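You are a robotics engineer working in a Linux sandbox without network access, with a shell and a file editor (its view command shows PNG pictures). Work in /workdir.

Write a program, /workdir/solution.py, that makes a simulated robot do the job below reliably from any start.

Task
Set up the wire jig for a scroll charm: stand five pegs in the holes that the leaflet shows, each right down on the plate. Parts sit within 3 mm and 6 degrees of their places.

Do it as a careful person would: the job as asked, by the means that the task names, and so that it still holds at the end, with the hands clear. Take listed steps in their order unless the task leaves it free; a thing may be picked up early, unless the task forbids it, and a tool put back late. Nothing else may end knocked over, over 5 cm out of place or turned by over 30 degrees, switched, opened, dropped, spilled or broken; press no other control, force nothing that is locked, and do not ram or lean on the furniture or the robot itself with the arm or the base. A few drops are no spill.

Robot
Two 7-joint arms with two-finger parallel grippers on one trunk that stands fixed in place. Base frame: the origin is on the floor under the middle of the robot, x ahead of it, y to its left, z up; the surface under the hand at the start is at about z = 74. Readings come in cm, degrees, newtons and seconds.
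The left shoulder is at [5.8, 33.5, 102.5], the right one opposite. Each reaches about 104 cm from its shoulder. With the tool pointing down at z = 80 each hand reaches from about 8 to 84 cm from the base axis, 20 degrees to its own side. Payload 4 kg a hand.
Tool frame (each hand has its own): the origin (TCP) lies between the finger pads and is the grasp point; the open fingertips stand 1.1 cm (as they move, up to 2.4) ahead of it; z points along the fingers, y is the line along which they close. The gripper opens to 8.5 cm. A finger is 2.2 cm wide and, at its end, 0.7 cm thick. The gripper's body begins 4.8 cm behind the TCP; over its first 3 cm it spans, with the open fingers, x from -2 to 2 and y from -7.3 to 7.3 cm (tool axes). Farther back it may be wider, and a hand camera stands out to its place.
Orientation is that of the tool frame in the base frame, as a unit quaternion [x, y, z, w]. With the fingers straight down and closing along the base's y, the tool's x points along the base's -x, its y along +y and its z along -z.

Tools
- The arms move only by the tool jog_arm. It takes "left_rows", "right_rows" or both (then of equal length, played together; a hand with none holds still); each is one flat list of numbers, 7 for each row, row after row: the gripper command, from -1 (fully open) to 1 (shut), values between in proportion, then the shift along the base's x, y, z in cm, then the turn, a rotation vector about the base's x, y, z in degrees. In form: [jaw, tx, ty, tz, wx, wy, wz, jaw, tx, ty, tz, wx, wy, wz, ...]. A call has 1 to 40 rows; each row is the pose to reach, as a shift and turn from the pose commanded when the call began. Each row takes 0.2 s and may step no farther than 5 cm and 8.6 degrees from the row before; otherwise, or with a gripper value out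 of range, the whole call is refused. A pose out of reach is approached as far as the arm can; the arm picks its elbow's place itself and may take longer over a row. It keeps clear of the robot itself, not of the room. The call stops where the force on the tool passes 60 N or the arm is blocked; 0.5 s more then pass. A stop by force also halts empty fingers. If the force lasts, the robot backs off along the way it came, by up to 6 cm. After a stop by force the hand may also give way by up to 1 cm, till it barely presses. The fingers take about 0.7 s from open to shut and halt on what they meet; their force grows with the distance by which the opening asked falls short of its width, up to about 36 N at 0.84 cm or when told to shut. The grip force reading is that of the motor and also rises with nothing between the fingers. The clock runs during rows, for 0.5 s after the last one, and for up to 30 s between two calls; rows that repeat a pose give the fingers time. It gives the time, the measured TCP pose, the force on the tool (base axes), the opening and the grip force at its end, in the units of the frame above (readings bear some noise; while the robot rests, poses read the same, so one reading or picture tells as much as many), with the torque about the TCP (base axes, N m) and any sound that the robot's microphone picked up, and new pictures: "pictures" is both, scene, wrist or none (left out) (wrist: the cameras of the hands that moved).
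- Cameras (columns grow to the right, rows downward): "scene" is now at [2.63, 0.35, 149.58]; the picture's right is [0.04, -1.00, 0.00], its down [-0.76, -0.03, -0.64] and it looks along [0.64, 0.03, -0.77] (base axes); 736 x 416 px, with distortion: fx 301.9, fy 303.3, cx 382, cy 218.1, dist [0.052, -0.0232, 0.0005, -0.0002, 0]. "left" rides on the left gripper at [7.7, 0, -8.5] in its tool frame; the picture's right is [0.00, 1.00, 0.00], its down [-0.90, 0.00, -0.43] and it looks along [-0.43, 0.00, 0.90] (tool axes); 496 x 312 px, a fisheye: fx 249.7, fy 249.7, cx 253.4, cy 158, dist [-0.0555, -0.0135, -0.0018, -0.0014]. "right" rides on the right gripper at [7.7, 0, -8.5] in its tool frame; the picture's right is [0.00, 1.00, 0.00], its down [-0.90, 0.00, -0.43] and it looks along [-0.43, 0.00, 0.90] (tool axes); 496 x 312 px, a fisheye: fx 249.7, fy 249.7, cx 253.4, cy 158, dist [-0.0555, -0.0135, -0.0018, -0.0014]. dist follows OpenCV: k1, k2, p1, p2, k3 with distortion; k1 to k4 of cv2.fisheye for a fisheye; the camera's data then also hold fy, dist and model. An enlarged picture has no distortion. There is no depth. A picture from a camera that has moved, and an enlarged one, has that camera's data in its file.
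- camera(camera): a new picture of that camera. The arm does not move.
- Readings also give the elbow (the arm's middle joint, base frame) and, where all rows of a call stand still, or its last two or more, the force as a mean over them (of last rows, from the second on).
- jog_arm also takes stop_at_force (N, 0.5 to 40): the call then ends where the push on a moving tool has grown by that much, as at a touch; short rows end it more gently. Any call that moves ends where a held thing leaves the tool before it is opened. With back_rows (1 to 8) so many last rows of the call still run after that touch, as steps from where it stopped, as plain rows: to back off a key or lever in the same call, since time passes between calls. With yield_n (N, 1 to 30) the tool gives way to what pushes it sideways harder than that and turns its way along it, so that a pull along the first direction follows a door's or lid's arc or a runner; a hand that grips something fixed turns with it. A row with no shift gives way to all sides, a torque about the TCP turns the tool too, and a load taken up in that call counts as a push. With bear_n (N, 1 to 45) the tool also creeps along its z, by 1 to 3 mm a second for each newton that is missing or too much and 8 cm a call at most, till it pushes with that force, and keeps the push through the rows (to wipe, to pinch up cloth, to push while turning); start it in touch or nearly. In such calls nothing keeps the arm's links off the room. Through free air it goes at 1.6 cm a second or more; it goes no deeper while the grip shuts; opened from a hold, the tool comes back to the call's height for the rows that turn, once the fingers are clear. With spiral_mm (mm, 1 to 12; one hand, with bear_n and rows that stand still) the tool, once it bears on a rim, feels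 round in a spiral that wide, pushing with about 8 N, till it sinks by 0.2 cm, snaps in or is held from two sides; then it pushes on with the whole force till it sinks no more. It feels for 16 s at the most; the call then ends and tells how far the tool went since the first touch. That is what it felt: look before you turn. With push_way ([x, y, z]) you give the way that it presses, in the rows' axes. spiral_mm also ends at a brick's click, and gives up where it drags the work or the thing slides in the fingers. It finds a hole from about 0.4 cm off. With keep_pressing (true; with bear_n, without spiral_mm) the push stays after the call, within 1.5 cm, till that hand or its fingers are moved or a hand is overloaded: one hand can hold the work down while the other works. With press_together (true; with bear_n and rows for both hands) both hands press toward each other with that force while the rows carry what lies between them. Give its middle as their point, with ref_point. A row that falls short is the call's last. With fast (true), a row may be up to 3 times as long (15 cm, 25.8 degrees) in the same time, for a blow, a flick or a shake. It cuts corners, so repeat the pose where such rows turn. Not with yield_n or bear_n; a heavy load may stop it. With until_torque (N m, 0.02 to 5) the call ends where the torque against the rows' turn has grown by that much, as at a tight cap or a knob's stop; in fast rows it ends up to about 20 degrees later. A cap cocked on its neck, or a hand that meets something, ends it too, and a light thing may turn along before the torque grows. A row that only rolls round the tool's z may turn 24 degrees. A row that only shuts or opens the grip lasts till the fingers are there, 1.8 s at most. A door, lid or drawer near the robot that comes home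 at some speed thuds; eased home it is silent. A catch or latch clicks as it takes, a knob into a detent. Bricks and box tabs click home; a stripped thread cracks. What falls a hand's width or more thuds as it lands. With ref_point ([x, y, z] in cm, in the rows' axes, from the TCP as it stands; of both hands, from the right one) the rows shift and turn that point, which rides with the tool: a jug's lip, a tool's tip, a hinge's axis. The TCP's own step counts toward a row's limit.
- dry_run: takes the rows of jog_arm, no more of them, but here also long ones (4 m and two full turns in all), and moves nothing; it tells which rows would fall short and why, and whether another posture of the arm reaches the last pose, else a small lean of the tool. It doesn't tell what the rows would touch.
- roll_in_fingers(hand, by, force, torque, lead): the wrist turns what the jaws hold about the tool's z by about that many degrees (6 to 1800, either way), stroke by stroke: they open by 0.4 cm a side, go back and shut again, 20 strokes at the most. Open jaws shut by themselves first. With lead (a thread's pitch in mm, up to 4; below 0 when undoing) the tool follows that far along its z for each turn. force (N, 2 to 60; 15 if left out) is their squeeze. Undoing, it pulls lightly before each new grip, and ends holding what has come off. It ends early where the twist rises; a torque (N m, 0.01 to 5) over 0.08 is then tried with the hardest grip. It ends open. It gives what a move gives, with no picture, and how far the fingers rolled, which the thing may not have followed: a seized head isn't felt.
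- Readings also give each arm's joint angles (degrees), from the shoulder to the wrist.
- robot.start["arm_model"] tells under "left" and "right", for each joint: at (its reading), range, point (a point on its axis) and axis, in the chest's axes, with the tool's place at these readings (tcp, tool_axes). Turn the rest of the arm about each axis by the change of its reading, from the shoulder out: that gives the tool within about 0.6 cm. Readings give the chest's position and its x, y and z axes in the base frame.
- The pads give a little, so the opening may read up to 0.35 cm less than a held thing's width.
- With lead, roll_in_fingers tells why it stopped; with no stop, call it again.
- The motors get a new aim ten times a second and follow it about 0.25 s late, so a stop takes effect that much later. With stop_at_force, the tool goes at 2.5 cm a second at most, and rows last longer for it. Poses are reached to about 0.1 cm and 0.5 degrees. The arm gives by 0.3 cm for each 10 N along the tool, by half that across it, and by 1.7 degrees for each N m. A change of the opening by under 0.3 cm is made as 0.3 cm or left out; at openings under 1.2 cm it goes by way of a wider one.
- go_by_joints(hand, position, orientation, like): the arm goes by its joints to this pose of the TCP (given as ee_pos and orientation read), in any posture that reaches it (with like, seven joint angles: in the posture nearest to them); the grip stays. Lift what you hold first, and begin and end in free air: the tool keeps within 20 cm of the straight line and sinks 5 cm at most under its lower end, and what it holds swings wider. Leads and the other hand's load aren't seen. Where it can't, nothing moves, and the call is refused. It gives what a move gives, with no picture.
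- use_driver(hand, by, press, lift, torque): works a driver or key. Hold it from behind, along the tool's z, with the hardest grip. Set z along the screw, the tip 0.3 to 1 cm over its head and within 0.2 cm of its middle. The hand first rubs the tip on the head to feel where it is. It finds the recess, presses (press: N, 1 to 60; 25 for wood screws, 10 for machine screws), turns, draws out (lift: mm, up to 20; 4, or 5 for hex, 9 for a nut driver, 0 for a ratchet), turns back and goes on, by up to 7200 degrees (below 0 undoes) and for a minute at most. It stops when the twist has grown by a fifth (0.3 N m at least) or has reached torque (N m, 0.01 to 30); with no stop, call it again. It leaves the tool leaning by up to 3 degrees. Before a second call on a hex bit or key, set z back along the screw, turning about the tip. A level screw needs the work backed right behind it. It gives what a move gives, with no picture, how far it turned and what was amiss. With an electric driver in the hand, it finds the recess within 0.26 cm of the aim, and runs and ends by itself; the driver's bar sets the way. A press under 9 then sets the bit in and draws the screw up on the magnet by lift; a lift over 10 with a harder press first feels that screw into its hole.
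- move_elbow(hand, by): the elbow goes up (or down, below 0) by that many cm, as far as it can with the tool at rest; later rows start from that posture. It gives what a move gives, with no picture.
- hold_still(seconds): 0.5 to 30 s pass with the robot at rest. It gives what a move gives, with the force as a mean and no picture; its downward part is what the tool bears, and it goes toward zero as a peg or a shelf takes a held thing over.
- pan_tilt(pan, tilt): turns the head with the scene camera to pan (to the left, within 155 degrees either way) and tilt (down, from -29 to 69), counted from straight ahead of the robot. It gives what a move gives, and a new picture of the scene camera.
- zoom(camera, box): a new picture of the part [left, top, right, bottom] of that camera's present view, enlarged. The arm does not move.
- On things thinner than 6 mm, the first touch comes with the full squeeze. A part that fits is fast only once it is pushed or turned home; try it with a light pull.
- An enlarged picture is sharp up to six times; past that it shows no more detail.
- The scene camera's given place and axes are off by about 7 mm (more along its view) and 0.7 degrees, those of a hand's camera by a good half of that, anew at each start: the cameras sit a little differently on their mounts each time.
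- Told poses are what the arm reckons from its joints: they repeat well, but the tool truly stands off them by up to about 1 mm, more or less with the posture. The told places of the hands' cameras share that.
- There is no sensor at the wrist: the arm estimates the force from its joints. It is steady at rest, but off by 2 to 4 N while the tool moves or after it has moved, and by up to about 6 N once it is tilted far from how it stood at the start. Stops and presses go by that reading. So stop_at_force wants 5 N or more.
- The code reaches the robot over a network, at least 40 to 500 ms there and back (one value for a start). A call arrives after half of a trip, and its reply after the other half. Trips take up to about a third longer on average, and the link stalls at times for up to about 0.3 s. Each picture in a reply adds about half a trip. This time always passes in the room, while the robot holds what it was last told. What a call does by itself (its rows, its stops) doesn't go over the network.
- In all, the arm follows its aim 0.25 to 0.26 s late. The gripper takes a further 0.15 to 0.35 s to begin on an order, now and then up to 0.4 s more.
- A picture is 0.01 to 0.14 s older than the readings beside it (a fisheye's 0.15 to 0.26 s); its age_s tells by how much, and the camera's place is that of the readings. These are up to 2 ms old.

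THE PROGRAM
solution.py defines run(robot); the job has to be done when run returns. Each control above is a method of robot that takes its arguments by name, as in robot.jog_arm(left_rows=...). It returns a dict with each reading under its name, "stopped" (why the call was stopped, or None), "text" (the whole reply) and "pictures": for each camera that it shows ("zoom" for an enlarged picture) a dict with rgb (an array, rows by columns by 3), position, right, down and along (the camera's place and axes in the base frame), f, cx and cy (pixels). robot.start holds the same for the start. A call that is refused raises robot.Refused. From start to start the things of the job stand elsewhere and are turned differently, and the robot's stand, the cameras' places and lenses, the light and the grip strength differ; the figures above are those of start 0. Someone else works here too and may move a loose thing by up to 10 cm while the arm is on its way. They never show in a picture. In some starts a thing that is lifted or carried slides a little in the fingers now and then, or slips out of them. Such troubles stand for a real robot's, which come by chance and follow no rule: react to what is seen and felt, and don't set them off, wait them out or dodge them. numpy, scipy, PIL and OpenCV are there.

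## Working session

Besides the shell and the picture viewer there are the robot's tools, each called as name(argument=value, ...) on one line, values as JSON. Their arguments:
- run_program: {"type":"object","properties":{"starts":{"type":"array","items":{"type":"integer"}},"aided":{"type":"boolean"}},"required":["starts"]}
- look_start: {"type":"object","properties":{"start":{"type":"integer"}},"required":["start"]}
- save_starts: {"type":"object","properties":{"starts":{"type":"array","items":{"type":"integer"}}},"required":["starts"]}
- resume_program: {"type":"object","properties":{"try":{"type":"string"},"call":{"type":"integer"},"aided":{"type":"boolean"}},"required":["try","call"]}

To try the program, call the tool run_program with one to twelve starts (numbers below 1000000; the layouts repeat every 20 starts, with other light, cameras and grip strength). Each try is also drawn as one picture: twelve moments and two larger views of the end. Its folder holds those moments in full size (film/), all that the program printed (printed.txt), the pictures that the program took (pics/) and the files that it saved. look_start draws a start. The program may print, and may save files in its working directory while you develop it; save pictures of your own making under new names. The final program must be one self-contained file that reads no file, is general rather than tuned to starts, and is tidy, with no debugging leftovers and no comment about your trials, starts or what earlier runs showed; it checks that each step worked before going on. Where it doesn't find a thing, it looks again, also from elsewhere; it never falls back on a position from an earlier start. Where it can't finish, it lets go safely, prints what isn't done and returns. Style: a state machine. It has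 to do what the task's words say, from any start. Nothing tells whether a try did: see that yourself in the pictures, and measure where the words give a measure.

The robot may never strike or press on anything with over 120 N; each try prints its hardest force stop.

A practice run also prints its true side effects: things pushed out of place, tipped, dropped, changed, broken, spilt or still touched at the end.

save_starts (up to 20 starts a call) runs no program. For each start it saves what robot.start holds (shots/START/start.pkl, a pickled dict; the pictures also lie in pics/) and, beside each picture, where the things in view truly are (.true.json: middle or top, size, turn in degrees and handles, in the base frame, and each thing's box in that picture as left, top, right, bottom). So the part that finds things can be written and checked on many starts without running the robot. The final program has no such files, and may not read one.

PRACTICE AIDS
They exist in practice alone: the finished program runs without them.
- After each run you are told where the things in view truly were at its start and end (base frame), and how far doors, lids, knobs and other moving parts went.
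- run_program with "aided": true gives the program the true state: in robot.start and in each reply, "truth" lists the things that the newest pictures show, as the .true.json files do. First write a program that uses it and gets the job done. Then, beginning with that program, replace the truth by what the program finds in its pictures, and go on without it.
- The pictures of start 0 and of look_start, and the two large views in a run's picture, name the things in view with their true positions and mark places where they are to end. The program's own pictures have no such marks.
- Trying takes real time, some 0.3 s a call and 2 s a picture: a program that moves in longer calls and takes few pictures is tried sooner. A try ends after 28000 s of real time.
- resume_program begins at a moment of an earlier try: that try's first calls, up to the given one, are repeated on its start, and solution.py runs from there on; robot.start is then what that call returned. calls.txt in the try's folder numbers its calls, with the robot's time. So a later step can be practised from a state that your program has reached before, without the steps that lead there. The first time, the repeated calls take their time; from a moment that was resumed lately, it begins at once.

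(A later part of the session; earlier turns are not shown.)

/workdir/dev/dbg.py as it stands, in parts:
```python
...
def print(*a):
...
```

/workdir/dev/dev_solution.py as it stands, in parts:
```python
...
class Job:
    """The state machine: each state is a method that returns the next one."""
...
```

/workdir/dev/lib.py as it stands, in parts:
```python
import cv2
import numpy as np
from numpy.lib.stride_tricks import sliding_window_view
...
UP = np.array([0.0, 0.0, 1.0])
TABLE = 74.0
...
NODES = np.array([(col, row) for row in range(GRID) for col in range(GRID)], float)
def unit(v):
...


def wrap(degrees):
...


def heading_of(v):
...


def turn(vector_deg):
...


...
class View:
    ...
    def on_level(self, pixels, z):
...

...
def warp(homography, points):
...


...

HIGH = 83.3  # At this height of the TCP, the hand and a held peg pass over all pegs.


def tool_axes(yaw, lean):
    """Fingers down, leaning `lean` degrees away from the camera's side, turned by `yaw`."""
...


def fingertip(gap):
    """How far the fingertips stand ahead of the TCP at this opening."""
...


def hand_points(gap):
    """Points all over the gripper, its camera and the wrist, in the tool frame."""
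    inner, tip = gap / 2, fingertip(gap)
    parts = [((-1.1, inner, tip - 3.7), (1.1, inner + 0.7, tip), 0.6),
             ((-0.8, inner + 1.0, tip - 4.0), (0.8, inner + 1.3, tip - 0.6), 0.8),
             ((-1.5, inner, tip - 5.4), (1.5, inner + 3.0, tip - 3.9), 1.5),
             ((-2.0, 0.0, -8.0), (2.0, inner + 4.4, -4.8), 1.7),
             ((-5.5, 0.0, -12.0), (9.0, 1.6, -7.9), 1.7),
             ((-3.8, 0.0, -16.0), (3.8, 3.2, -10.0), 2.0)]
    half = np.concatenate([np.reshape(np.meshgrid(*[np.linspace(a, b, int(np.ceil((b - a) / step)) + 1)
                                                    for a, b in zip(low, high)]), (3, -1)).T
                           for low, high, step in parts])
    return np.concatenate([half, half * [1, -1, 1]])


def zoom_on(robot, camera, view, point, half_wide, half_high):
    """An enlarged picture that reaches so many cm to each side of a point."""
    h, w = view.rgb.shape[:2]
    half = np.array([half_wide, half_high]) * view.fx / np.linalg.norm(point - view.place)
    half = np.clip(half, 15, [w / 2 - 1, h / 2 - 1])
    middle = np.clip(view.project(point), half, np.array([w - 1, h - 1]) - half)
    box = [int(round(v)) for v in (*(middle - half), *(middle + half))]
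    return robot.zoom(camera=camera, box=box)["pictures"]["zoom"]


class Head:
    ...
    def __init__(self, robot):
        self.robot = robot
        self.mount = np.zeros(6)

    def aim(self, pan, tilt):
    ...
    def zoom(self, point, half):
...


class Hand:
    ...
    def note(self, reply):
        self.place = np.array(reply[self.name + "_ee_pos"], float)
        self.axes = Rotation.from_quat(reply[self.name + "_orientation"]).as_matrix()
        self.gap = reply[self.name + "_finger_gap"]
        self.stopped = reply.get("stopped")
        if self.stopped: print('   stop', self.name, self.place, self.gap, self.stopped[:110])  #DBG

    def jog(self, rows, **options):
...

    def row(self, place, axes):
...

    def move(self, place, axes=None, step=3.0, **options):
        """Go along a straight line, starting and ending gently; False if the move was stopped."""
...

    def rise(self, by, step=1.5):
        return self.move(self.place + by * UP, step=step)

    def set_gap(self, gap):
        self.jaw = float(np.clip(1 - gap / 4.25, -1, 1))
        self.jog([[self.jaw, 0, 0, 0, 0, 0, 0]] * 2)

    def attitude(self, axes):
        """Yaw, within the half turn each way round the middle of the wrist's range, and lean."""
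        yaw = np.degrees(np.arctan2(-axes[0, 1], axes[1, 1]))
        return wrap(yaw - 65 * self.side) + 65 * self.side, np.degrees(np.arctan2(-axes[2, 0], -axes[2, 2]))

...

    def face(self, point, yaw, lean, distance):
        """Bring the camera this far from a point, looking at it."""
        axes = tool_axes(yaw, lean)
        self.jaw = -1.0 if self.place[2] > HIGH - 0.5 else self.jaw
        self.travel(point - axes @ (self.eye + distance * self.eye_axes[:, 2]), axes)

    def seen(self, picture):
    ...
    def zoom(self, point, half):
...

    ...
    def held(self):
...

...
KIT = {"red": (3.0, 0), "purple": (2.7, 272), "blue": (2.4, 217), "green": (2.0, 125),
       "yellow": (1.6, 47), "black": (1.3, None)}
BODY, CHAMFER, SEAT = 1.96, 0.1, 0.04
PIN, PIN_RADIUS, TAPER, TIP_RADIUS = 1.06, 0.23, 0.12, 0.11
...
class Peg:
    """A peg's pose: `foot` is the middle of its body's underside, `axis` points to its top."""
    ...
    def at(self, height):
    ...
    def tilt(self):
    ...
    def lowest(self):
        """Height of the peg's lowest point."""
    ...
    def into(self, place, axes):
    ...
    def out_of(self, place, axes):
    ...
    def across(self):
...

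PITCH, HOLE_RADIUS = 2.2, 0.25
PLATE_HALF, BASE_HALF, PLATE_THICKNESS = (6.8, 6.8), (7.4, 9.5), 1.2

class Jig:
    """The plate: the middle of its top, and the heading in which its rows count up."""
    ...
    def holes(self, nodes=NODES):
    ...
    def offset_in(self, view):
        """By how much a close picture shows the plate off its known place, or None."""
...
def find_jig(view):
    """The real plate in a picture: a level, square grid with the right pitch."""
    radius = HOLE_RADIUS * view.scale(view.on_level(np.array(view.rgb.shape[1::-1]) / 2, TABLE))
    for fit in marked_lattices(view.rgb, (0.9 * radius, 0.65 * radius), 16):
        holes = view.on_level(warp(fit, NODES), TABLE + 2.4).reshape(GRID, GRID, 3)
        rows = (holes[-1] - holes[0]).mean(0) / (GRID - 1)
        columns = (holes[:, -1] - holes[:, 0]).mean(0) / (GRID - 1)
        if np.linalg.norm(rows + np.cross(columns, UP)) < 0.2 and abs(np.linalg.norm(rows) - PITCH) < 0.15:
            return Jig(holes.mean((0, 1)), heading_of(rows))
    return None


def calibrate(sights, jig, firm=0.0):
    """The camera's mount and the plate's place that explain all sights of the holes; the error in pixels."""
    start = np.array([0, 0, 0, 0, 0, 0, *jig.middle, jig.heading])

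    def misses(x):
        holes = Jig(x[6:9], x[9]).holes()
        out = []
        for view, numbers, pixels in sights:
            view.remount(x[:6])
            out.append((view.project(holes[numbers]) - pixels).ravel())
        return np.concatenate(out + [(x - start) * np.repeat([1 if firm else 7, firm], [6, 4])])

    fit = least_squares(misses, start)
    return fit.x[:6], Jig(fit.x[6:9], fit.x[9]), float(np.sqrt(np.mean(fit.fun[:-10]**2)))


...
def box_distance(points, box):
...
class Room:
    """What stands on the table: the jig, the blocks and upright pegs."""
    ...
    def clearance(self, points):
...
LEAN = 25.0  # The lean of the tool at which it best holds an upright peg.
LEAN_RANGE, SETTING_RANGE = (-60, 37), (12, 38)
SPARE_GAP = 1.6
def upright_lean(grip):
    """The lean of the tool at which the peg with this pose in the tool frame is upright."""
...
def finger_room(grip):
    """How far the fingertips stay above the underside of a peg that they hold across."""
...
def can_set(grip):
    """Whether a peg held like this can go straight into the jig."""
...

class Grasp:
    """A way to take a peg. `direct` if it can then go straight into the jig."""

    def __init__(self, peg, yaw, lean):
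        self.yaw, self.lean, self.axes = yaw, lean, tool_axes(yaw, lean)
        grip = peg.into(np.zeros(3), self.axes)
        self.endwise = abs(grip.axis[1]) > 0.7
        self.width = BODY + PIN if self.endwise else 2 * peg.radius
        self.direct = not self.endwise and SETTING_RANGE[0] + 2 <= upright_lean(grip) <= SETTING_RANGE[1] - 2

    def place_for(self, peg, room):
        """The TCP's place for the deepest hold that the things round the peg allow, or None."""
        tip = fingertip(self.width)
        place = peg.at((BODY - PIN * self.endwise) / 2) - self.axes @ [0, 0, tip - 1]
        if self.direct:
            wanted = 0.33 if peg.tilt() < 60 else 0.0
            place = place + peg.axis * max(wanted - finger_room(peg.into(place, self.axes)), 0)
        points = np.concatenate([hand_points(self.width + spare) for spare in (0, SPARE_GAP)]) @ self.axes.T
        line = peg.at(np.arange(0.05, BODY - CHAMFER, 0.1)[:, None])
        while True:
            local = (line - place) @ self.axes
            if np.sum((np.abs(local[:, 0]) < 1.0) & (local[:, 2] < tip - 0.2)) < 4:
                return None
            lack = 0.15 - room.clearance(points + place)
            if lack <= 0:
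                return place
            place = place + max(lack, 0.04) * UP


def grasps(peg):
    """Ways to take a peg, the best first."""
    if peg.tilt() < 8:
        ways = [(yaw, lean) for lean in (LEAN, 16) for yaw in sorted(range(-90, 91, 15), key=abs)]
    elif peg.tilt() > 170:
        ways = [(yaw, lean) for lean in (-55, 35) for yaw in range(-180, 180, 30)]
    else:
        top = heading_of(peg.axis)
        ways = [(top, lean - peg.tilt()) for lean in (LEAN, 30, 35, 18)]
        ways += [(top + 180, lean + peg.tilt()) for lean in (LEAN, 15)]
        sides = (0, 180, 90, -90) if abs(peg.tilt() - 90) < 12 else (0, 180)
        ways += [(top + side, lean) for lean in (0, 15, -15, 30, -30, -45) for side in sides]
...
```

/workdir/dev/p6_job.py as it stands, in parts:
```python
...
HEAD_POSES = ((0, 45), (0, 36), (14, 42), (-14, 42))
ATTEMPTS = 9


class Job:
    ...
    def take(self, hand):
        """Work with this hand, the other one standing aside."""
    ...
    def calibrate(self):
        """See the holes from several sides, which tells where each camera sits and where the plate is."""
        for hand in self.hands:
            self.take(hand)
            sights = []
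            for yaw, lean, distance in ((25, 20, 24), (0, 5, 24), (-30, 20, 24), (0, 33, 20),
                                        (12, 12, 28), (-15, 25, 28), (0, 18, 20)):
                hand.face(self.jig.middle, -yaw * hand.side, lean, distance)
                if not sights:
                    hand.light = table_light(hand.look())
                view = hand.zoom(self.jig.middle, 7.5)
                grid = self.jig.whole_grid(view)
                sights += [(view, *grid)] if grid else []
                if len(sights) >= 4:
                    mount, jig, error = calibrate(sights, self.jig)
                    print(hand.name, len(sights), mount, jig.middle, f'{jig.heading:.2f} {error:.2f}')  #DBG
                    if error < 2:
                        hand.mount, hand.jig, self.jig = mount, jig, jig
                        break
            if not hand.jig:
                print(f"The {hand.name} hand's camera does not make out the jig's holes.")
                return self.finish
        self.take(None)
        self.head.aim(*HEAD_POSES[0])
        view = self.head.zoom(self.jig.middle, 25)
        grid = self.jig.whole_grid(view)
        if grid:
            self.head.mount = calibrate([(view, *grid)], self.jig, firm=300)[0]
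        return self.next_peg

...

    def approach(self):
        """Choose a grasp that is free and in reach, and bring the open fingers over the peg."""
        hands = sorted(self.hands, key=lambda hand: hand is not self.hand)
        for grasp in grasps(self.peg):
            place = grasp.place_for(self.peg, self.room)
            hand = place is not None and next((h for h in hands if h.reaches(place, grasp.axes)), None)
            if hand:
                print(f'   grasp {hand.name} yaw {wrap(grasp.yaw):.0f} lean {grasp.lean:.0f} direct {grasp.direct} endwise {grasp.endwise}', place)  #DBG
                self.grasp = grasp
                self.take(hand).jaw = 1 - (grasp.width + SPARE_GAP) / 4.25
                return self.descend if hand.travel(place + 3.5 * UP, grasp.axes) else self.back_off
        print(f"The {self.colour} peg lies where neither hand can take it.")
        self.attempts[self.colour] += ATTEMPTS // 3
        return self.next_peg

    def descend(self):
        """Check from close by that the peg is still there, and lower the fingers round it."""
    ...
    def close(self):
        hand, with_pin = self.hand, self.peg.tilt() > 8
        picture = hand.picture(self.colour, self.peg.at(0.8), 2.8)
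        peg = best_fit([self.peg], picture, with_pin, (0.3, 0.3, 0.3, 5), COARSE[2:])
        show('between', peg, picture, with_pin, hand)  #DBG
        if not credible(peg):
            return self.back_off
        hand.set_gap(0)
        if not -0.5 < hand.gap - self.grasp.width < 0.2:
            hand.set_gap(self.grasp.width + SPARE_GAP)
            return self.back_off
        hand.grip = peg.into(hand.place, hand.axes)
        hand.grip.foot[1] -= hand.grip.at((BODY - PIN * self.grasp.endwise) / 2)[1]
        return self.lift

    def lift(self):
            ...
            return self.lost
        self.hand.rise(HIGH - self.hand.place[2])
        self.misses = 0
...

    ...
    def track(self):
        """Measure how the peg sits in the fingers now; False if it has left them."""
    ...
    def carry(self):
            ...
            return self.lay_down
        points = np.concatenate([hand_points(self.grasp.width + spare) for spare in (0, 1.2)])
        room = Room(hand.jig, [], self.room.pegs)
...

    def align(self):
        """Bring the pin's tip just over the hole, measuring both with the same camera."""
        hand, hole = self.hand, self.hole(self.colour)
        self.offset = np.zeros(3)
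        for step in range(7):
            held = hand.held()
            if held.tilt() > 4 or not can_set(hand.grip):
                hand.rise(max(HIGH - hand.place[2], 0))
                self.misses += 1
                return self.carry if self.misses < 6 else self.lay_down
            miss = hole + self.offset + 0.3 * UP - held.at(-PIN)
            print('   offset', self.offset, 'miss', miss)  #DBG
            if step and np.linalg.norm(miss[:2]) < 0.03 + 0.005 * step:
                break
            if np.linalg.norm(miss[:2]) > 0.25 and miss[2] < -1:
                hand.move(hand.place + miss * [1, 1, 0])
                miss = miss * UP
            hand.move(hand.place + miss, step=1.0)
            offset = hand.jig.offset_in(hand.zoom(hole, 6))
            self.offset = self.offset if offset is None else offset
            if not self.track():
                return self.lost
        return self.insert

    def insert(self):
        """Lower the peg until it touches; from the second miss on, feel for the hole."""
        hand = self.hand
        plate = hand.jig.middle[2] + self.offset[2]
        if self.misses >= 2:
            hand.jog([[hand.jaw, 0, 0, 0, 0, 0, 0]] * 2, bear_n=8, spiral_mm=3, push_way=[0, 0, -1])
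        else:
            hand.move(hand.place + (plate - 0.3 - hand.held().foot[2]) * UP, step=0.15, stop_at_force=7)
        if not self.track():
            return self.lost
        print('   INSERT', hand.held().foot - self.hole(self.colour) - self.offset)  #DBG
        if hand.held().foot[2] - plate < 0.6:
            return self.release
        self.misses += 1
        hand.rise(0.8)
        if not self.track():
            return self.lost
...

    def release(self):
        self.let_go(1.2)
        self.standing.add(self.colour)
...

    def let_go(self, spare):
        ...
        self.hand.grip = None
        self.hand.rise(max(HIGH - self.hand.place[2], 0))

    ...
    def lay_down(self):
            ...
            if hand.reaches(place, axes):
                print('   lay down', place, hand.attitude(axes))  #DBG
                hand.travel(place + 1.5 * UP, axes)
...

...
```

```bash
cd /workdir/dev
python3 - <<'E'
p='/workdir/dev/p5_room.py'; s=open(p).read()
old=s[s.index('class Grasp:'):]
new='''class Grasp:
    """A way to take a peg: `spare` is the play of the open fingers, `aside` shifts them along their width."""

    def __init__(self, peg, yaw, lean, spare=SPARE_GAP, aside=0.0):
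        self.attitude, self.axes = (yaw, lean), tool_axes(yaw, lean)
        self.spare, self.aside = spare, turn([0, 0, yaw]) @ [aside, 0, 0]
        grip = peg.into(np.zeros(3), self.axes)
        self.endwise = abs(grip.axis[1]) > 0.7
        self.width, self.middle = (BODY + PIN, (BODY - PIN) / 2) if self.endwise else (2 * peg.radius, BODY / 2)
        self.direct = not self.endwise and SETTING_RANGE[0] + 2 <= upright_lean(grip) <= SETTING_RANGE[1] - 2

    def place_for(self, peg, room):
        """The TCP's place for the deepest hold that the things round the peg allow, or None."""
        tip = fingertip(self.width)
        place = peg.at(self.middle) - self.axes @ [0, 0, tip - 1] + self.aside
        if self.direct:
            wanted = 0.33 if peg.tilt() < 60 else 0.0
            place = place + peg.axis * max(wanted - finger_room(peg.into(place, self.axes)), 0)
        points = hand_points(self.width, self.spare) @ self.axes.T
        line = peg.at(np.arange(0.05, BODY - CHAMFER, 0.1)[:, None])
        while True:
            local = (line - place) @ self.axes
            if np.sum((np.abs(local[:, 0]) < 1.0) & (local[:, 2] < tip - 0.2)) < 4:
                return None
            lack = 0.15 - room.clearance(points + place)
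            if lack <= 0:
                return place
            place = place + max(lack, 0.04) * UP


def grasps(peg):
    """Ways to take a peg, the best first: those from which it can go straight into the jig, then any."""
    if peg.tilt() < 8:
        ways = [(yaw, lean) for lean in (LEAN, 16) for yaw in sorted(range(-90, 91, 15), key=abs)]
    elif peg.tilt() > 170:
        ways = [(yaw, lean) for lean in (-55, 35, -30, 0) for yaw in range(-180, 180, 30)]
    else:
        top = heading_of(peg.axis)
        ways = [(top, lean - peg.tilt()) for lean in (LEAN, 30, 35, 18)]
        ways += [(top + 180, lean + peg.tilt()) for lean in (LEAN, 15)]
        sides = (0, 180, 90, -90) if abs(peg.tilt() - 90) < 12 else (0, 180)
        ways += [(top + side, lean) for lean in (0, 15, -15, 30, -30, -45, -58) for side in sides]
    fits = [(SPARE_GAP, 0)] + [(0.7, aside) for aside in (0, 0.4, -0.4, 0.8, -0.8, 1.2, -1.2)]
    found = [Grasp(peg, yaw, lean, *fit) for fit in fits for yaw, lean in ways
             if LEAN_RANGE[0] <= lean <= LEAN_RANGE[1]]
    return sorted(found, key=lambda grasp: not grasp.direct)


def resting_poses(grip, width, side, room):
    """Tool poses that lay a held peg on bare table, first those from which it can be taken directly."""
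    lean = min(range(LEAN_RANGE[0], LEAN_RANGE[1] + 1),
               key=lambda lean: abs((tool_axes(0, lean) @ grip.axis)[2]) + 0.002 * abs(lean))
    spots = [np.array([x, y * side, TABLE]) for y in (6, 14, 22, 0, 30, 38) for x in (56, 59, 63, 68)]
    spots = [spot for spot in spots if min(box_distance(spot, box) for box in room.boxes) > 3.5]
    for top in side * np.array([140, 115, 165, 90, 45, 0, -45, -90]):
        axes = tool_axes(top - heading_of(tool_axes(0, lean) @ grip.axis), lean)
        peg, points = grip.out_of(np.zeros(3), axes), hand_points(width, SPARE_GAP) @ axes.T
        for spot in spots:
            place = spot - [*peg.at(BODY / 2)[:2], min(peg.lowest(), points[:, 2].min() - 0.1)]
            lying = Peg(grip.colour, spot + grip.radius * UP, turn([0, 0, top]) @ [1, 0, 0])
            if room.clearance(points + place) > 0.05 and Grasp(lying, top, -55).place_for(lying, room) is not None:
                yield place, axes
'''
s=s.replace(old,new)
open(p,'w').write(s)

p='/workdir/dev/p2_hand.py'; s=open(p).read()
old=s[s.index('def hand_points'):s.index('def zoom_on')]
new='''@lru_cache
def hand_points(gap, spare):
    """Points all over the gripper, its camera and the wrist, in the tool frame, as it opens from gap by spare."""
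    inner, outer, tip = gap / 2, (gap + spare) / 2, fingertip(gap)
    parts = [((-1.1, inner, tip - 3.7), (1.1, outer + 0.7, tip), 0.6),
             ((-0.8, outer + 1.0, tip - 4.0), (0.8, outer + 1.3, tip - 0.6), 0.8),
             ((-1.5, inner, tip - 5.4), (1.5, outer + 3.0, tip - 3.9), 1.5),
             ((-2.0, 0.0, -8.0), (2.0, outer + 4.4, -4.8), 1.7),
             ((-5.5, 0.0, -12.0), (9.0, 1.6, -7.9), 1.7),
             ((-3.8, 0.0, -16.0), (3.8, 3.2, -10.0), 2.0)]
    half = np.concatenate([np.reshape(np.meshgrid(*[np.linspace(a, b, int(np.ceil((b - a) / step)) + 1)
                                                    for a, b in zip(low, high)]), (3, -1)).T
                           for low, high, step in parts])
    return np.concatenate([half, half * [1, -1, 1]])


'''
s=s.replace(old,new)
s=s.replace('''HIGH = 83.3  # At this height of the TCP, the hand and a held peg pass over all pegs.
''','''HIGH = 83.3  # At this height of the TCP, the hand and a held peg pass over all pegs.
POSTURE = [-57, 20, -57, 101, 18, 69, 155]  # A parked arm, elbow up and out, with room in every joint.
''')
s=s.replace('''        self.mount = np.zeros(6)
        self.note(robot.start)''','''        self.mount, self.centre = np.zeros(6), np.zeros(3)
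        self.note(robot.start)''')
s=s.replace('''        self.place = np.array(reply[self.name + "_ee_pos"], float)
        self.axes = Rotation.from_quat(reply[self.name + "_orientation"]).as_matrix()
''','''        self.axes = Rotation.from_quat(reply[self.name + "_orientation"]).as_matrix()
        self.place = reply[self.name + "_ee_pos"] + self.axes @ self.centre
        self.joints = np.array(reply[self.name + "_joint angles"], float)
''')
s=s.replace('''    def rise(self, by, step=1.5):
        return self.move(self.place + by * UP, step=step)
''','''    def rise(self, by, step=1.5):
        return self.move(self.place + by * UP, step=step)

    def go_high(self):
        if self.place[2] < HIGH - 0.2:
            self.rise(HIGH - self.place[2])
''')
old=s[s.index('    def attitude'):s.index('    def face')]
new='''    def yaw_of(self, axes):
        """The yaw of a tool's axes, counted so that the wrist need not pass its stop."""
        return wrap(heading_of(axes[:, 1]) - 90 - 128 * self.side) + 128 * self.side

    def route(self, place, axes):
        """Poses that lead over everything on the table to a pose; big turns are made near the robot."""
        start, end = self.yaw_of(self.axes), self.yaw_of(axes)
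        poses = [(np.maximum(self.place, [-np.inf, -np.inf, HIGH]), self.axes)]
        if abs(end - start) > 70:
            near = np.array([57, 18 * self.side, HIGH + (0.5 if self.grip else 5)])
            poses += [(near, tool_axes(yaw, 0)) for yaw in np.linspace(start, end, int(abs(end - start) // 110) + 2)]
        return poses + [(np.maximum(place, [-np.inf, -np.inf, HIGH]), axes), (np.asarray(place, float), axes)]

    def travel(self, place, axes):
        """Follow the route to a pose; False if the hand was stopped."""
        for waypoint, way_axes in self.route(place, axes):
            there = np.abs(self.row(waypoint, way_axes)) < [0.2, 0.2, 0.2, 0.8, 0.8, 0.8]
            if not there.all() and not self.move(waypoint, way_axes):
                return False
        return True

    def reaches(self, place, axes):
        """Whether the arm can follow the route to a pose."""
        rows, last = [], np.zeros(3)
        for pose in self.route(place, axes):
            shift, spin = np.split(self.row(*pose), 2)
            last = min(spin, spin - 360 * unit(spin + 1e-9), key=lambda s: np.linalg.norm(s - last))
            rows += [self.jaw, *map(float, shift), *map(float, last)]
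        try:
            text = self.robot.dry_run(**{self.name + "_rows": rows})["text"]
        except self.robot.Refused as e:
            print('   dry refused', e)  #DBG
            return False
        if "fall short" in text: print(f'   dry {self.name} yaw {self.yaw_of(axes):.0f} lean {np.degrees(np.arctan2(-axes[2, 0], -axes[2, 2])):.0f}', place, text[27:200])  #DBG
        return "fall short" not in text

    def park(self):
        """Stand aside in the usual posture, out of the other hand's way and the head's view."""
        place, axes = np.array([42.0, 42.0 * self.side, 100.0]), tool_axes(20 * self.side, 0)
        if np.linalg.norm(self.place - place) < 2:
            return
        if not self.travel(place, axes):
            self.rise(8)
            self.travel(place, axes)
        if np.abs(self.joints - POSTURE).max() > 45 and self.place[2] > 95:
            print('   posture', self.name, self.joints)  #DBG
            try:
                self.note(self.robot.go_by_joints(hand=self.name, position=place.tolist(), like=POSTURE,
                                                  orientation=Rotation.from_matrix(axes).as_quat().tolist()))
            except self.robot.Refused:
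                print(f"The {self.name} arm works on in the posture that it has.")

'''
s=s.replace(old,new)
s=s.replace('''        axes = tool_axes(yaw, lean)
        self.jaw = -1.0 if self.place[2] > HIGH - 0.5 else self.jaw
''','''        axes = tool_axes(yaw, lean)
        self.go_high()
        self.jaw = -1.0
''')
s+='''
    def recentre(self, off):
        """The camera sees the middle between the fingers this far along the tool's y: count from there."""
        shift = np.array([0, off, 0])
        self.centre, self.eye, self.place = self.centre + shift, self.eye - shift, self.place + self.axes @ shift
        self.grip.foot -= shift
'''
open(p,'w').write(s)

p='/workdir/dev/p1_view.py'; s=open(p).read()
s=s.replace("import cv2\n","from functools import lru_cache\n\nimport cv2\n",1)
open(p,'w').write(s)

p='/workdir/dev/p4_jig.py'; s=open(p).read()
s=s.replace('''PITCH, HOLE_RADIUS = 2.2, 0.25
''','''PITCH, HOLE_RADIUS, PLATE_TOP = 2.2, 0.25, TABLE + 2.4
''').replace("view.on_level(warp(fit, NODES), TABLE + 2.4)","view.on_level(warp(fit, NODES), PLATE_TOP)")
s=s.replace('''def calibrate(sights, jig, firm=0.0):
    """The camera's mount and the plate's place that explain all sights of the holes; the error in pixels."""
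    start = np.array([0, 0, 0, 0, 0, 0, *jig.middle, jig.heading])
''','''def calibrate(sights, jig, jig_known=False):
    """The camera's mount and the plate's place that explain all sights of the holes; the error in pixels."""
    start = np.array([0, 0, 0, 0, 0, 0, *jig.middle[:2], PLATE_TOP, jig.heading])
    firmness = [1] * 6 + [300] * 4 if jig_known else [7] * 6 + [0, 0, 300, 0]
''').replace("(x - start) * np.repeat([1 if firm else 7, firm], [6, 4])","(x - start) * firmness")
open(p,'w').write(s)

p='/workdir/dev/p6_job.py'; s=open(p).read()
s=s.replace("firm=300","jig_known=True")
s=s.replace("self.hand.rise(max(HIGH - self.hand.place[2], 0))","self.hand.go_high()").replace("hand.rise(max(HIGH - hand.place[2], 0))","hand.go_high()").replace("self.hand.rise(HIGH - self.hand.place[2])","self.hand.go_high()")
old=s[s.index('    def approach'):s.index('''        print(f"The {self.colour} peg lies''')]
new='''    def approach(self):
        """Choose a grasp that is free and in reach, and bring the open fingers over the peg."""
        hands = sorted(self.hands, key=lambda hand: hand is not self.hand)
        too_far = set()
        for grasp in grasps(self.peg):
            place = None if grasp.attitude in too_far else grasp.place_for(self.peg, self.room)
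            if place is None:
                continue
            hand = next((hand for hand in hands if hand.reaches(place, grasp.axes)), None)
            if hand:
                print(f'   grasp {hand.name} yaw {wrap(grasp.attitude[0]):.0f} lean {grasp.attitude[1]:.0f} direct {grasp.direct} endwise {grasp.endwise} spare {grasp.spare}', grasp.aside, place)  #DBG
                self.grasp = grasp
                self.take(hand).jaw = 1 - (grasp.width + grasp.spare) / 4.25
                return self.descend if hand.travel(place + 3.5 * UP, grasp.axes) else self.back_off
            too_far.add(grasp.attitude)
'''
s=s.replace(old,new)
s=s.replace('''            hand.set_gap(self.grasp.width + SPARE_GAP)
''','''            hand.set_gap(self.grasp.width + self.grasp.spare)
''')
s=s.replace("hand.grip.at((BODY - PIN * self.grasp.endwise) / 2)[1]","hand.grip.at(self.grasp.middle)[1]")
s=s.replace('''            hand.grip = peg.into(hand.place, hand.axes)
        self.last_seen''','''            hand.grip = peg.into(hand.place, hand.axes)
        if peg.score > 0.5 and not self.grasp.endwise:
            hand.recentre(np.clip(hand.grip.at(BODY / 2)[1], -0.2, 0.2))
        self.last_seen''')
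s=s.replace("points = np.concatenate([hand_points(self.grasp.width + spare) for spare in (0, 1.2)])","points = hand_points(self.grasp.width, RELEASE_GAP)").replace("self.let_go(1.2)","self.let_go(RELEASE_GAP)")
s=s.replace("ATTEMPTS = 9\n","ATTEMPTS = 9\nRELEASE_GAP = 1.0\n")
s=s.replace("hand.attitude(axes))","hand.yaw_of(axes), np.degrees(np.arctan2(-axes[2, 0], -axes[2, 2])))")
old=s[s.index('    def align'):s.index('    def release')]
new='''    def align(self):
        """Bring the pin's tip just over the hole, measuring both with the same camera.

        The arm ignores tiny steps, so each correction goes together with a change of height."""
        hand, hole = self.hand, self.hole(self.colour)
        for hover in (0.3, 0.65, 0.3, 0.65, 0.3):
            if hand.held().tilt() > 4 or not can_set(hand.grip):
                hand.go_high()
                self.misses += 1
                return self.carry if self.misses < MISSES else self.lay_down
            hand.move(hand.place + hole + hover * UP - hand.held().at(-PIN), step=1.0)
            offset = hand.jig.offset_in(hand.zoom(self.hole(self.colour), 6))
            self.target = hole = hole if offset is None else self.hole(self.colour) + offset
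            if not self.track():
                return self.lost
            miss = hole - hand.held().at(-PIN)
            print('   offset', offset, 'miss', miss)  #DBG
            if np.linalg.norm(miss[:2]) < 0.07:
                break
        return self.insert

    def insert(self):
        """Lower the peg until it touches."""
        hand = self.hand
        x, y, _ = self.target - hand.held().at(-PIN)
        depth = hand.held().foot[2] - self.target[2] + 0.3
        hand.jog([[hand.jaw, x, y, -down, 0, 0, 0] for down in np.linspace(0.15, depth, 12)], stop_at_force=7)
        if not self.track():
            return self.lost
        return self.release if self.inserted() else self.feel

    def inserted(self):
        off = self.hand.held().foot - self.target
        print('   INSERT', off)  #DBG
        return off[2] < 0.6 and np.linalg.norm(off[:2]) < 0.4

    def feel(self):
        """The pin stands on the plate: feel round for the hole, or else rise and aim anew."""
        hand = self.hand
        if np.linalg.norm((hand.held().at(-PIN) - self.target)[:2]) < 0.35:
            hand.jog([[hand.jaw, 0, 0, 0, 0, 0, 0]] * 2, bear_n=8, spiral_mm=4, push_way=[0, 0, -1])
            if not self.track():
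                return self.lost
            if self.inserted():
                return self.release
        self.misses += 1
        hand.go_high()
        if not self.track():
            return self.lost
        return self.carry if self.misses < MISSES else self.lay_down

'''
s=s.replace(old,new).replace("ATTEMPTS = 9\n","ATTEMPTS, MISSES = 9, 4\n")
open(p,'w').write(s)
E
bash build.sh
cat > t13.py <<'E'
from lib import *
import time,sys
np.set_printoptions(precision=2,suppress=True)
rng=np.random.default_rng(0)
jig=Jig([70,0,76.4],0)
H={'blue':(3,2),'red':(1,1),'black':(3,4),'yellow':(4,0),'green':(1,3)}
def reach(place,axes):
    w=place-31*axes[:,2]; w2=w+np.array([0,0,max(HIGH-place[2],0)])
    return any(max(np.linalg.norm(q-[5.8,33.5*s,102.5]) for q in (w,w2))<72.5 for s in (1,-1))
def surface(peg):
    a,b=peg.across(); t=np.linspace(0,6.28,16)[:,None]; ring=np.cos(t)*a+np.sin(t)*b
    return np.concatenate([peg.at(h)+r*ring for h,r in [(x,peg.radius) for x in (0,.5,1,1.5,1.96)]+[(-.5,.23),(-1.06,.23)]])
for where in ('plate','table','ledge'):
  for k,c in enumerate(H):
    pegs=[Peg(p,jig.holes(H[p])) for p in list(H)[:k]]
    blocks=[(np.array([66,20.]),10,np.array([2.5,9]),75.8)]
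    pegs+=[Peg('blue',[66-d*np.sin(np.radians(10)),20+d*np.cos(np.radians(10)),75.8]) for d in (0,6)]
    room=Room(jig,blocks,pegs); n=0; res={'direct':0,'shift':0,'none':0}; t0=time.time()
    while n<40:
        r=0.498*KIT[c][0]
        mid={'plate':np.array([70+rng.uniform(-6.5,6.5),rng.uniform(-6.5,6.5),76.4+r]),'table':np.array([rng.uniform(58,80),rng.uniform(-14,28),74+r]),'ledge':np.array([70+rng.uniform(-7,7),rng.uniform(6.8,9.5),75.2+r])}[where]
        ax=turn([0,0,rng.uniform(0,360)])@[1,0,0]
        peg=Peg(c,mid-ax*BODY/2,ax)
        if room.clearance(surface(peg))<-0.11 or min([np.linalg.norm(p.foot[:2]-mid[:2])-p.radius for p in pegs])<0: continue
        n+=1; out='none'
        for g in grasps(peg):
            if not reach(mid-g.axes[:,2]*1.4,g.axes): continue
            p=g.place_for(peg,room)
            if p is not None: out='direct' if g.direct else 'shift'; break
        res[out]+=1
        if out=='none' and len(sys.argv)>1: print('    ',c,mid,round(heading_of(ax)))
    print(where,c,res,round(time.time()-t0))
E
python3 t13.py v
```

```text
plate blue {'direct': 18, 'shift': 22, 'none': 0} 0
plate red {'direct': 25, 'shift': 15, 'none': 0} 1
     black [67.02 -1.62 77.05] -9
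plate black {'direct': 16, 'shift': 23, 'none': 1} 1
     yellow [67.88 -2.07 77.2 ] -88
     yellow [72.71 -3.82 77.2 ] -1
     yellow [73.38 -4.59 77.2 ] -19
plate yellow {'direct': 12, 'shift': 25, 'none': 3} 1
     green [69.13 -4.77 77.4 ] 155
     green [67.43 -3.02 77.4 ] 72
plate green {'direct': 12, 'shift': 26, 'none': 2} 2
table blue {'direct': 21, 'shift': 19, 'none': 0} 1
table red {'direct': 13, 'shift': 27, 'none': 0} 1
     black [70.36 10.43 74.65] -178
table black {'direct': 17, 'shift': 22, 'none': 1} 1
table yellow {'direct': 16, 'shift': 24, 'none': 0} 1
     green [ 77.57 -10.45  75.  ] 93
table green {'direct': 12, 'shift': 27, 'none': 1} 1
ledge blue {'direct': 15, 'shift': 25, 'none': 0} 1
ledge red {'direct': 13, 'shift': 27, 'none': 0} 1
     black [75.97  8.33 75.85] -155
     black [66.84  8.01 75.85] -156
     black [68.66  8.04 75.85] -48
ledge black {'direct': 4, 'shift': 33, 'none': 3} 2
     yellow [67.73  8.41 76.  ] 30
ledge yellow {'direct': 9, 'shift': 30, 'none': 1} 2
     green [70.8   8.54 76.2 ] 34
ledge green {'direct': 7, 'shift': 32, 'none': 1} 2
```

```bash
cd /workdir/dev
cat > drop.py <<'E'


_carry = Job.carry
_rng = None
_dropped = set()
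def carry(self):
    global _rng
    if _rng is None: _rng = np.random.default_rng(int(abs(self.robot.start['left_ee_pos'][0] * 1e4 + self.hands[0].mount[0] * 1e5)))
    if self.colour in _dropped or not can_set(self.hand.grip): return _carry(self)
    _dropped.add(self.colour)
    hand = self.hand
    to = (self.hole(self.colour) - hand.held().foot) * [1, 1, 0]
    n = int(np.linalg.norm(to) / 3) + 3
    k = _rng.integers(0, n)
    rows = [[hand.jaw if i < k else -0.3, *(to * min(i + 1, k + 3, n - 1) / (n - 1)), 0, 0, 0] for i in range(k + 5)]
    hand.jog(rows); hand.jaw = -0.3
    print('   TEST DROP', hand.place)
    return self.lost
Job.carry = carry
E
cat dev_solution.py drop.py > ../solution.py
cat > ev.sh <<'E'
for d in "$@"; do echo "--- $d"; grep -E 'LOST|BACK|TRUTH|SOUND|lay down|stop |==.* [2-9]|Not done|neither|not to be|grasp .*lean [^2]|posture|Trace|Error' /workdir/runs/$d/log.txt | grep -v 'as much as was asked\|the force on the tool changed' | sed 's/  */ /g; s/stopped in row.*held thing.*/SLIP/' | cut -c1-${W:-110}; done
E
cat > res.py <<'E'
import sys,json,glob,re
for d in sys.argv[1:]:
    t=open(f'/workdir/runs/{d}/log.txt').read()
    seq=re.findall(r'== (\w+) (\d+)',t); mx={}
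    for c,n in seq: mx[c]=int(n)
    print(d,mx,'slips',t.count('held thing left'),'lost',t.count('LOST'),'back',t.count('BACK'),'lay',t.count('lay down'),'miss',sum(float(re.findall(r'-?\d+\.\d*',l.split('INSERT')[1])[2])>0.6 for l in t.splitlines() if 'INSERT' in l),'|',t.splitlines()[-1][:80])
E
```

```text
(no output)
```

run_program(starts=[9,10,11,15,19], aided=true)

```text
start 9: the program ran to its end; ended at 685 s after 403 calls; force stops 0; side effects: none; picture: runs/015_start9/film.png
truly, at the start (base frame, cm): red jig peg middle [58.4, -23.4, 76.3], turned -87.0 degrees; blue jig peg middle [62.8, 21.0, 76.3], turned -57.0 degrees; green jig peg middle [57.8, -11.4, 76.3], turned -87.0 degrees; yellow jig peg middle [59.5, 26.1, 76.3], turned -57.0 degrees; black jig peg middle [66.1, 16.0, 76.3], turned -57.0 degrees; purple jig peg middle [58.1, -17.4, 76.3], turned -87.0 degrees; peg block middle [58.1, -17.4, 74.9], turned -87.0 degrees; peg block middle [62.8, 21.0, 74.9], turned -57.0 degrees
truly, at the end (base frame, cm): red jig peg middle [67.8, 2.2, 76.9], turned 91.0 degrees; blue jig peg middle [70.0, -2.2, 76.9], turned 13.0 degrees; green jig peg middle [72.2, 2.1, 76.9], turned -66.0 degrees; yellow jig peg middle [65.6, -4.4, 76.9], turned -167.0 degrees; black jig peg middle [74.4, -2.2, 76.9], turned -11.0 degrees; purple jig peg middle [58.1, -17.4, 76.3], turned -87.0 degrees; peg block middle [62.8, 21.1, 74.9], turned -57.0 degrees; peg block middle [58.1, -17.4, 74.9], turned -87.0 degrees
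All five pegs stand in their holes.

start 10: the program ran to its end; ended at 581 s after 359 calls; force stops 0; side effects: none; picture: runs/015_start10/film.png
truly, at the start (base frame, cm): red jig peg middle [62.1, -20.6, 76.3], turned -62.0 degrees; blue jig peg middle [69.9, 25.8, 76.3], turned -72.0 degrees; green jig peg middle [56.5, -9.9, 76.3], turned -62.0 degrees; yellow jig peg middle [68.0, 31.5, 76.3], turned -72.0 degrees; black jig peg middle [71.7, 20.1, 76.3], turned -72.0 degrees; purple jig peg middle [59.3, -15.3, 76.3], turned -62.0 degrees; peg block middle [59.3, -15.3, 74.9], turned -62.0 degrees; peg block middle [69.9, 25.8, 74.9], turned -72.0 degrees
truly, at the end (base frame, cm): red jig peg middle [67.8, 2.2, 76.9], turned -96.0 degrees; blue jig peg middle [70.0, -2.2, 76.9], turned 12.0 degrees; green jig peg middle [72.2, 2.2, 76.9], turned 67.0 degrees; yellow jig peg middle [65.6, -4.4, 76.9], turned 178.0 degrees; black jig peg middle [74.4, -2.2, 76.9], turned -33.0 degrees; purple jig peg middle [59.3, -15.3, 76.3], turned -62.0 degrees; peg block middle [59.3, -15.3, 74.9], turned -62.0 degrees; peg block middle [69.8, 25.6, 74.9], turned -72.0 degrees
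All five pegs stand in their holes.

start 11: the program ran to its end; ended at 463 s after 311 calls; force stops 0; side effects: none; picture: runs/015_start11/film.png
truly, at the start (base frame, cm): red jig peg middle [63.5, -27.9, 76.3], turned -102.0 degrees; blue jig peg middle [70.1, 20.8, 76.3], turned -92.0 degrees; green jig peg middle [65.9, -16.1, 76.3], turned -102.0 degrees; yellow jig peg middle [70.2, 26.8, 76.3], turned -92.0 degrees; black jig peg middle [69.9, 14.8, 76.3], turned -92.0 degrees; purple jig peg middle [64.7, -22.0, 76.3], turned -102.0 degrees; peg block middle [64.7, -22.0, 74.9], turned -102.0 degrees; peg block middle [70.1, 20.8, 74.9], turned -92.0 degrees
truly, at the end (base frame, cm): red jig peg middle [67.8, 2.2, 76.9], turned -166.0 degrees; blue jig peg middle [69.9, -2.3, 77.9], turned 98.0 degrees; green jig peg middle [72.2, 2.2, 76.9], turned 100.0 degrees; yellow jig peg middle [65.6, -4.4, 76.9], turned -26.0 degrees; black jig peg middle [71.2, 10.6, 75.1], turned -104.0 degrees; purple jig peg middle [64.7, -22.0, 76.3], turned -102.0 degrees; peg block middle [64.7, -22.0, 74.9], turned -102.0 degrees; peg block middle [70.1, 20.9, 74.9], turned -92.0 degrees
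The black peg lies where neither hand can take it.
The black peg lies where neither hand can take it.
Not done: pegs not standing in the jig: black

start 15: the program ran to its end; ended at 674 s after 385 calls; force stops 0; side effects: none; picture: runs/015_start15/film.png
truly, at the start (base frame, cm): red jig peg middle [67.0, -27.6, 76.3], turned -82.0 degrees; blue jig peg middle [67.2, 28.7, 76.3], turned -78.0 degrees; green jig peg middle [65.3, -15.7, 76.3], turned -82.0 degrees; yellow jig peg middle [65.9, 34.5, 76.3], turned -78.0 degrees; black jig peg middle [68.4, 22.8, 76.3], turned -78.0 degrees; purple jig peg middle [66.1, -21.6, 76.3], turned -82.0 degrees; peg block middle [66.1, -21.6, 74.9], turned -82.0 degrees; peg block middle [67.2, 28.7, 74.9], turned -78.0 degrees
truly, at the end (base frame, cm): red jig peg middle [67.8, 2.2, 76.9], turned 175.0 degrees; blue jig peg middle [70.0, -2.2, 76.9], turned 9.0 degrees; green jig peg middle [72.2, 2.1, 76.9], turned -76.0 degrees; yellow jig peg middle [65.6, -4.4, 76.9], turned 11.0 degrees; black jig peg middle [69.6, 18.3, 74.7], turned -168.0 degrees; peg block middle [67.2, 28.7, 74.9], turned -78.0 degrees; purple jig peg middle [66.1, -21.6, 76.3], turned -82.0 degrees; peg block middle [66.1, -21.6, 74.9], turned -82.0 degrees
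Not done: pegs not standing in the jig: black

start 19: the program ran to its end; ended at 919 s after 510 calls; force stops 0; side effects: jig peg yellow on the floor; picture: runs/015_start19/film.png
truly, at the start (base frame, cm): red jig peg middle [59.8, -22.3, 76.3], turned -84.0 degrees; blue jig peg middle [62.0, 20.4, 76.3], turned -127.0 degrees; green jig peg middle [58.7, -10.4, 76.3], turned -84.0 degrees; yellow jig peg middle [65.6, 25.1, 76.3], turned -127.0 degrees; black jig peg middle [58.4, 15.6, 76.3], turned -127.0 degrees; peg block middle [62.0, 20.4, 74.9], turned -127.0 degrees; purple jig peg middle [59.2, -16.4, 76.3], turned -84.0 degrees; peg block middle [59.2, -16.4, 74.9], turned -84.0 degrees
truly, at the end (base frame, cm): red jig peg middle [67.8, 2.2, 76.9], turned 25.0 degrees; blue jig peg middle [70.0, -2.2, 76.9], turned -64.0 degrees; green jig peg middle [72.6, -0.7, 77.4], turned 133.0 degrees; black jig peg middle [74.4, -2.2, 76.9], turned -71.0 degrees; peg block middle [62.0, 20.4, 74.9], turned -127.0 degrees; purple jig peg middle [59.2, -16.3, 76.3], turned -80.0 degrees; peg block middle [59.2, -16.4, 74.9], turned -85.0 degrees
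The yellow peg is not to be seen.
The yellow peg is not to be seen.
The green peg lies where neither hand can take it.
The green peg lies where neither hand can take it.
Not done: pegs not standing in the jig: yellow, green
```

```bash
cd /workdir; python3 dev/res.py 015_start{9,10,11,15,19}; grep -n 'blue' runs/015_start11/log.txt | tail -22 | sed 's/  */ /g' | cut -c1-170; grep -E 'INSERT|offset' runs/015_start11/log.txt | head -8 | cut -c1-100
```

```text
015_start9 {'blue': 2, 'red': 3, 'black': 3, 'yellow': 3, 'green': 3} slips 0 lost 5 back 0 lay 4 miss 2 | [403|685] All five pegs stand in their holes.
015_start10 {'blue': 2, 'red': 3, 'black': 3, 'yellow': 2, 'green': 3} slips 0 lost 5 back 1 lay 2 miss 1 | [359|581] All five pegs stand in their holes.
015_start11 {'blue': 2, 'red': 2, 'black': 7, 'yellow': 2, 'green': 3} slips 0 lost 5 back 1 lay 1 miss 1 | [311|463] Not done: pegs not standing in the jig: black
015_start15 {'blue': 2, 'red': 3, 'black': 9, 'yellow': 2, 'green': 2} slips 0 lost 5 back 8 lay 1 miss 0 | [385|674] Not done: pegs not standing in the jig: black
015_start19 {'blue': 4, 'red': 5, 'black': 9, 'yellow': 6, 'green': 6} slips 0 lost 5 back 9 lay 3 miss 0 | [510|919] Not done: pegs not standing in the jig: yellow, green
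1:[7|9] {'blue': (3, 2), 'red': (1, 1), 'black': (3, 4), 'yellow': (4, 0), 'green': (1, 3)} True
4:[29|43] == blue 1
6:[33|47] #1 seen blue [70.04 20.78 75.86] tilt 0 hd -100 s 0.54 f 0.93 | err [-0.06 -0.02 0.01] tilt 0
8:[37|50] #2 near blue [70.06 20.73 75.79] tilt 0 hd -109 s 0.53 f 0.93 | err [-0.04 -0.07 -0.06] tilt 0
9:[39|53] #3 between blue [70.09 20.7 75.77] tilt 0 hd -125 s 0.39 f 0.79 | hand [ 0.83 -0.07 2.81] lean 24.9 gap 3.97 | err [-0.01 -0.1 -0.08] tilt 0
11:[43|58] #4 held blue [70.04 20.7 80.4 ] tilt 0 hd -133 s 0.51 f 0.68 | hand [ 0.8 -0.13 2.8 ] lean 24.8 gap 2.41 | err [ 0.04 -0.1 -0.05] tilt 0
14:[44|61] == blue 2
17:[50|74] #5 seen blue [70.23 1.85 76.44] tilt 1 hd -138 s 0.52 f 0.90 | err [ 0.03 -0.05 -1.01] tilt 180
19:[54|77] #6 near blue [70.22 1.8 76.44] tilt 0 hd -120 s 0.50 f 0.87 | err [ 0.02 -0.1 -1.01] tilt 180
20:[56|80] #7 between blue [70.26 1.8 76.4 ] tilt 0 hd -62 s 0.31 f 0.72 | hand [ 0.72 -0.03 2.99] lean 25.4 gap 4.03 | err [ 0.06 -0.1 -1.06] tilt 180
22:[60|85] #8 held blue [70.34 1.79 80.25] tilt 2 hd -141 s 0.38 f 0.67 | hand [0.63 0.03 3.07] lean 23.5 gap 2.35 | err [ 0.13 -0.12 -1.1 ] tilt 180
25:[63|86] #9 held blue [70.02 -2.22 80.25] tilt 2 hd -88 s 0.35 f 0.68 | hand [0.63 0.03 3.06] lean 23.4 gap 2.35 | err [ 0.13 -0.13 -1.1 ] tilt 178
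27:[66|88] #10 held blue [70.05 -2.28 77.72] tilt 2 hd -85 s 0.36 f 0.67 | hand [0.63 0.03 3.06] lean 23.5 gap 2.35 | err [ 0.15 -0.1 -1.13] tilt 178
30:[69|90] #11 held blue [69.99 -2.38 78.13] tilt 2 hd -99 s 0.35 f 0.67 | hand [0.62 0.03 3.08] lean 23.1 gap 2.35 | err [ 0.09 -0.09 -1.12] tilt 178
33:[71|94] #12 held blue [69.88 -2.41 76.48] tilt 4 hd -6 s 0.29 f 0.59 | hand [0.77 0. 2.91] lean 27.8 gap 2.35 | err [-0.08 -0.11 -1.08] tilt 178
35:[75|98] seated? blue [ 0. -0.09 0.02] tilt 0.6 score 0.58 fill 0.88
65:[128|171] seated? blue [ 0. -0.08 0.02] tilt 0.5 score 0.58 fill 0.88
129:[226|317] seated? blue [-0.01 -0.08 0.04] tilt 0.7 score 0.57 fill 0.87
170:[310|458] seated? blue [-0.01 -0.08 0.04] tilt 0.6 score 0.57 fill 0.87
[66|88]    offset [-0.03 -0.08  0.02] miss [-0.06 -0.08 -0.25]
[69|90]    offset [-0.03 -0.04 -0.04] miss [-0.    0.05 -0.71]
[71|94]    INSERT [-0.11 -0.11  0.12]
[116|161]    offset [ 0.05 -0.04  0.  ] miss [ 0.12 -0.07 -0.25]
[119|162]    offset [-0.01 -0.09 -0.08] miss [-0.07 -0.02 -0.71]
[122|163]    offset [ 0.06 -0.01 -0.01] miss [ 0.03  0.05 -0.21]
[124|166]    INSERT [ 0.06 -0.01  0.07]
[209|299]    offset [ 0.01  0.07 -0.05] miss [ 0.06  0.04 -0.31]
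```

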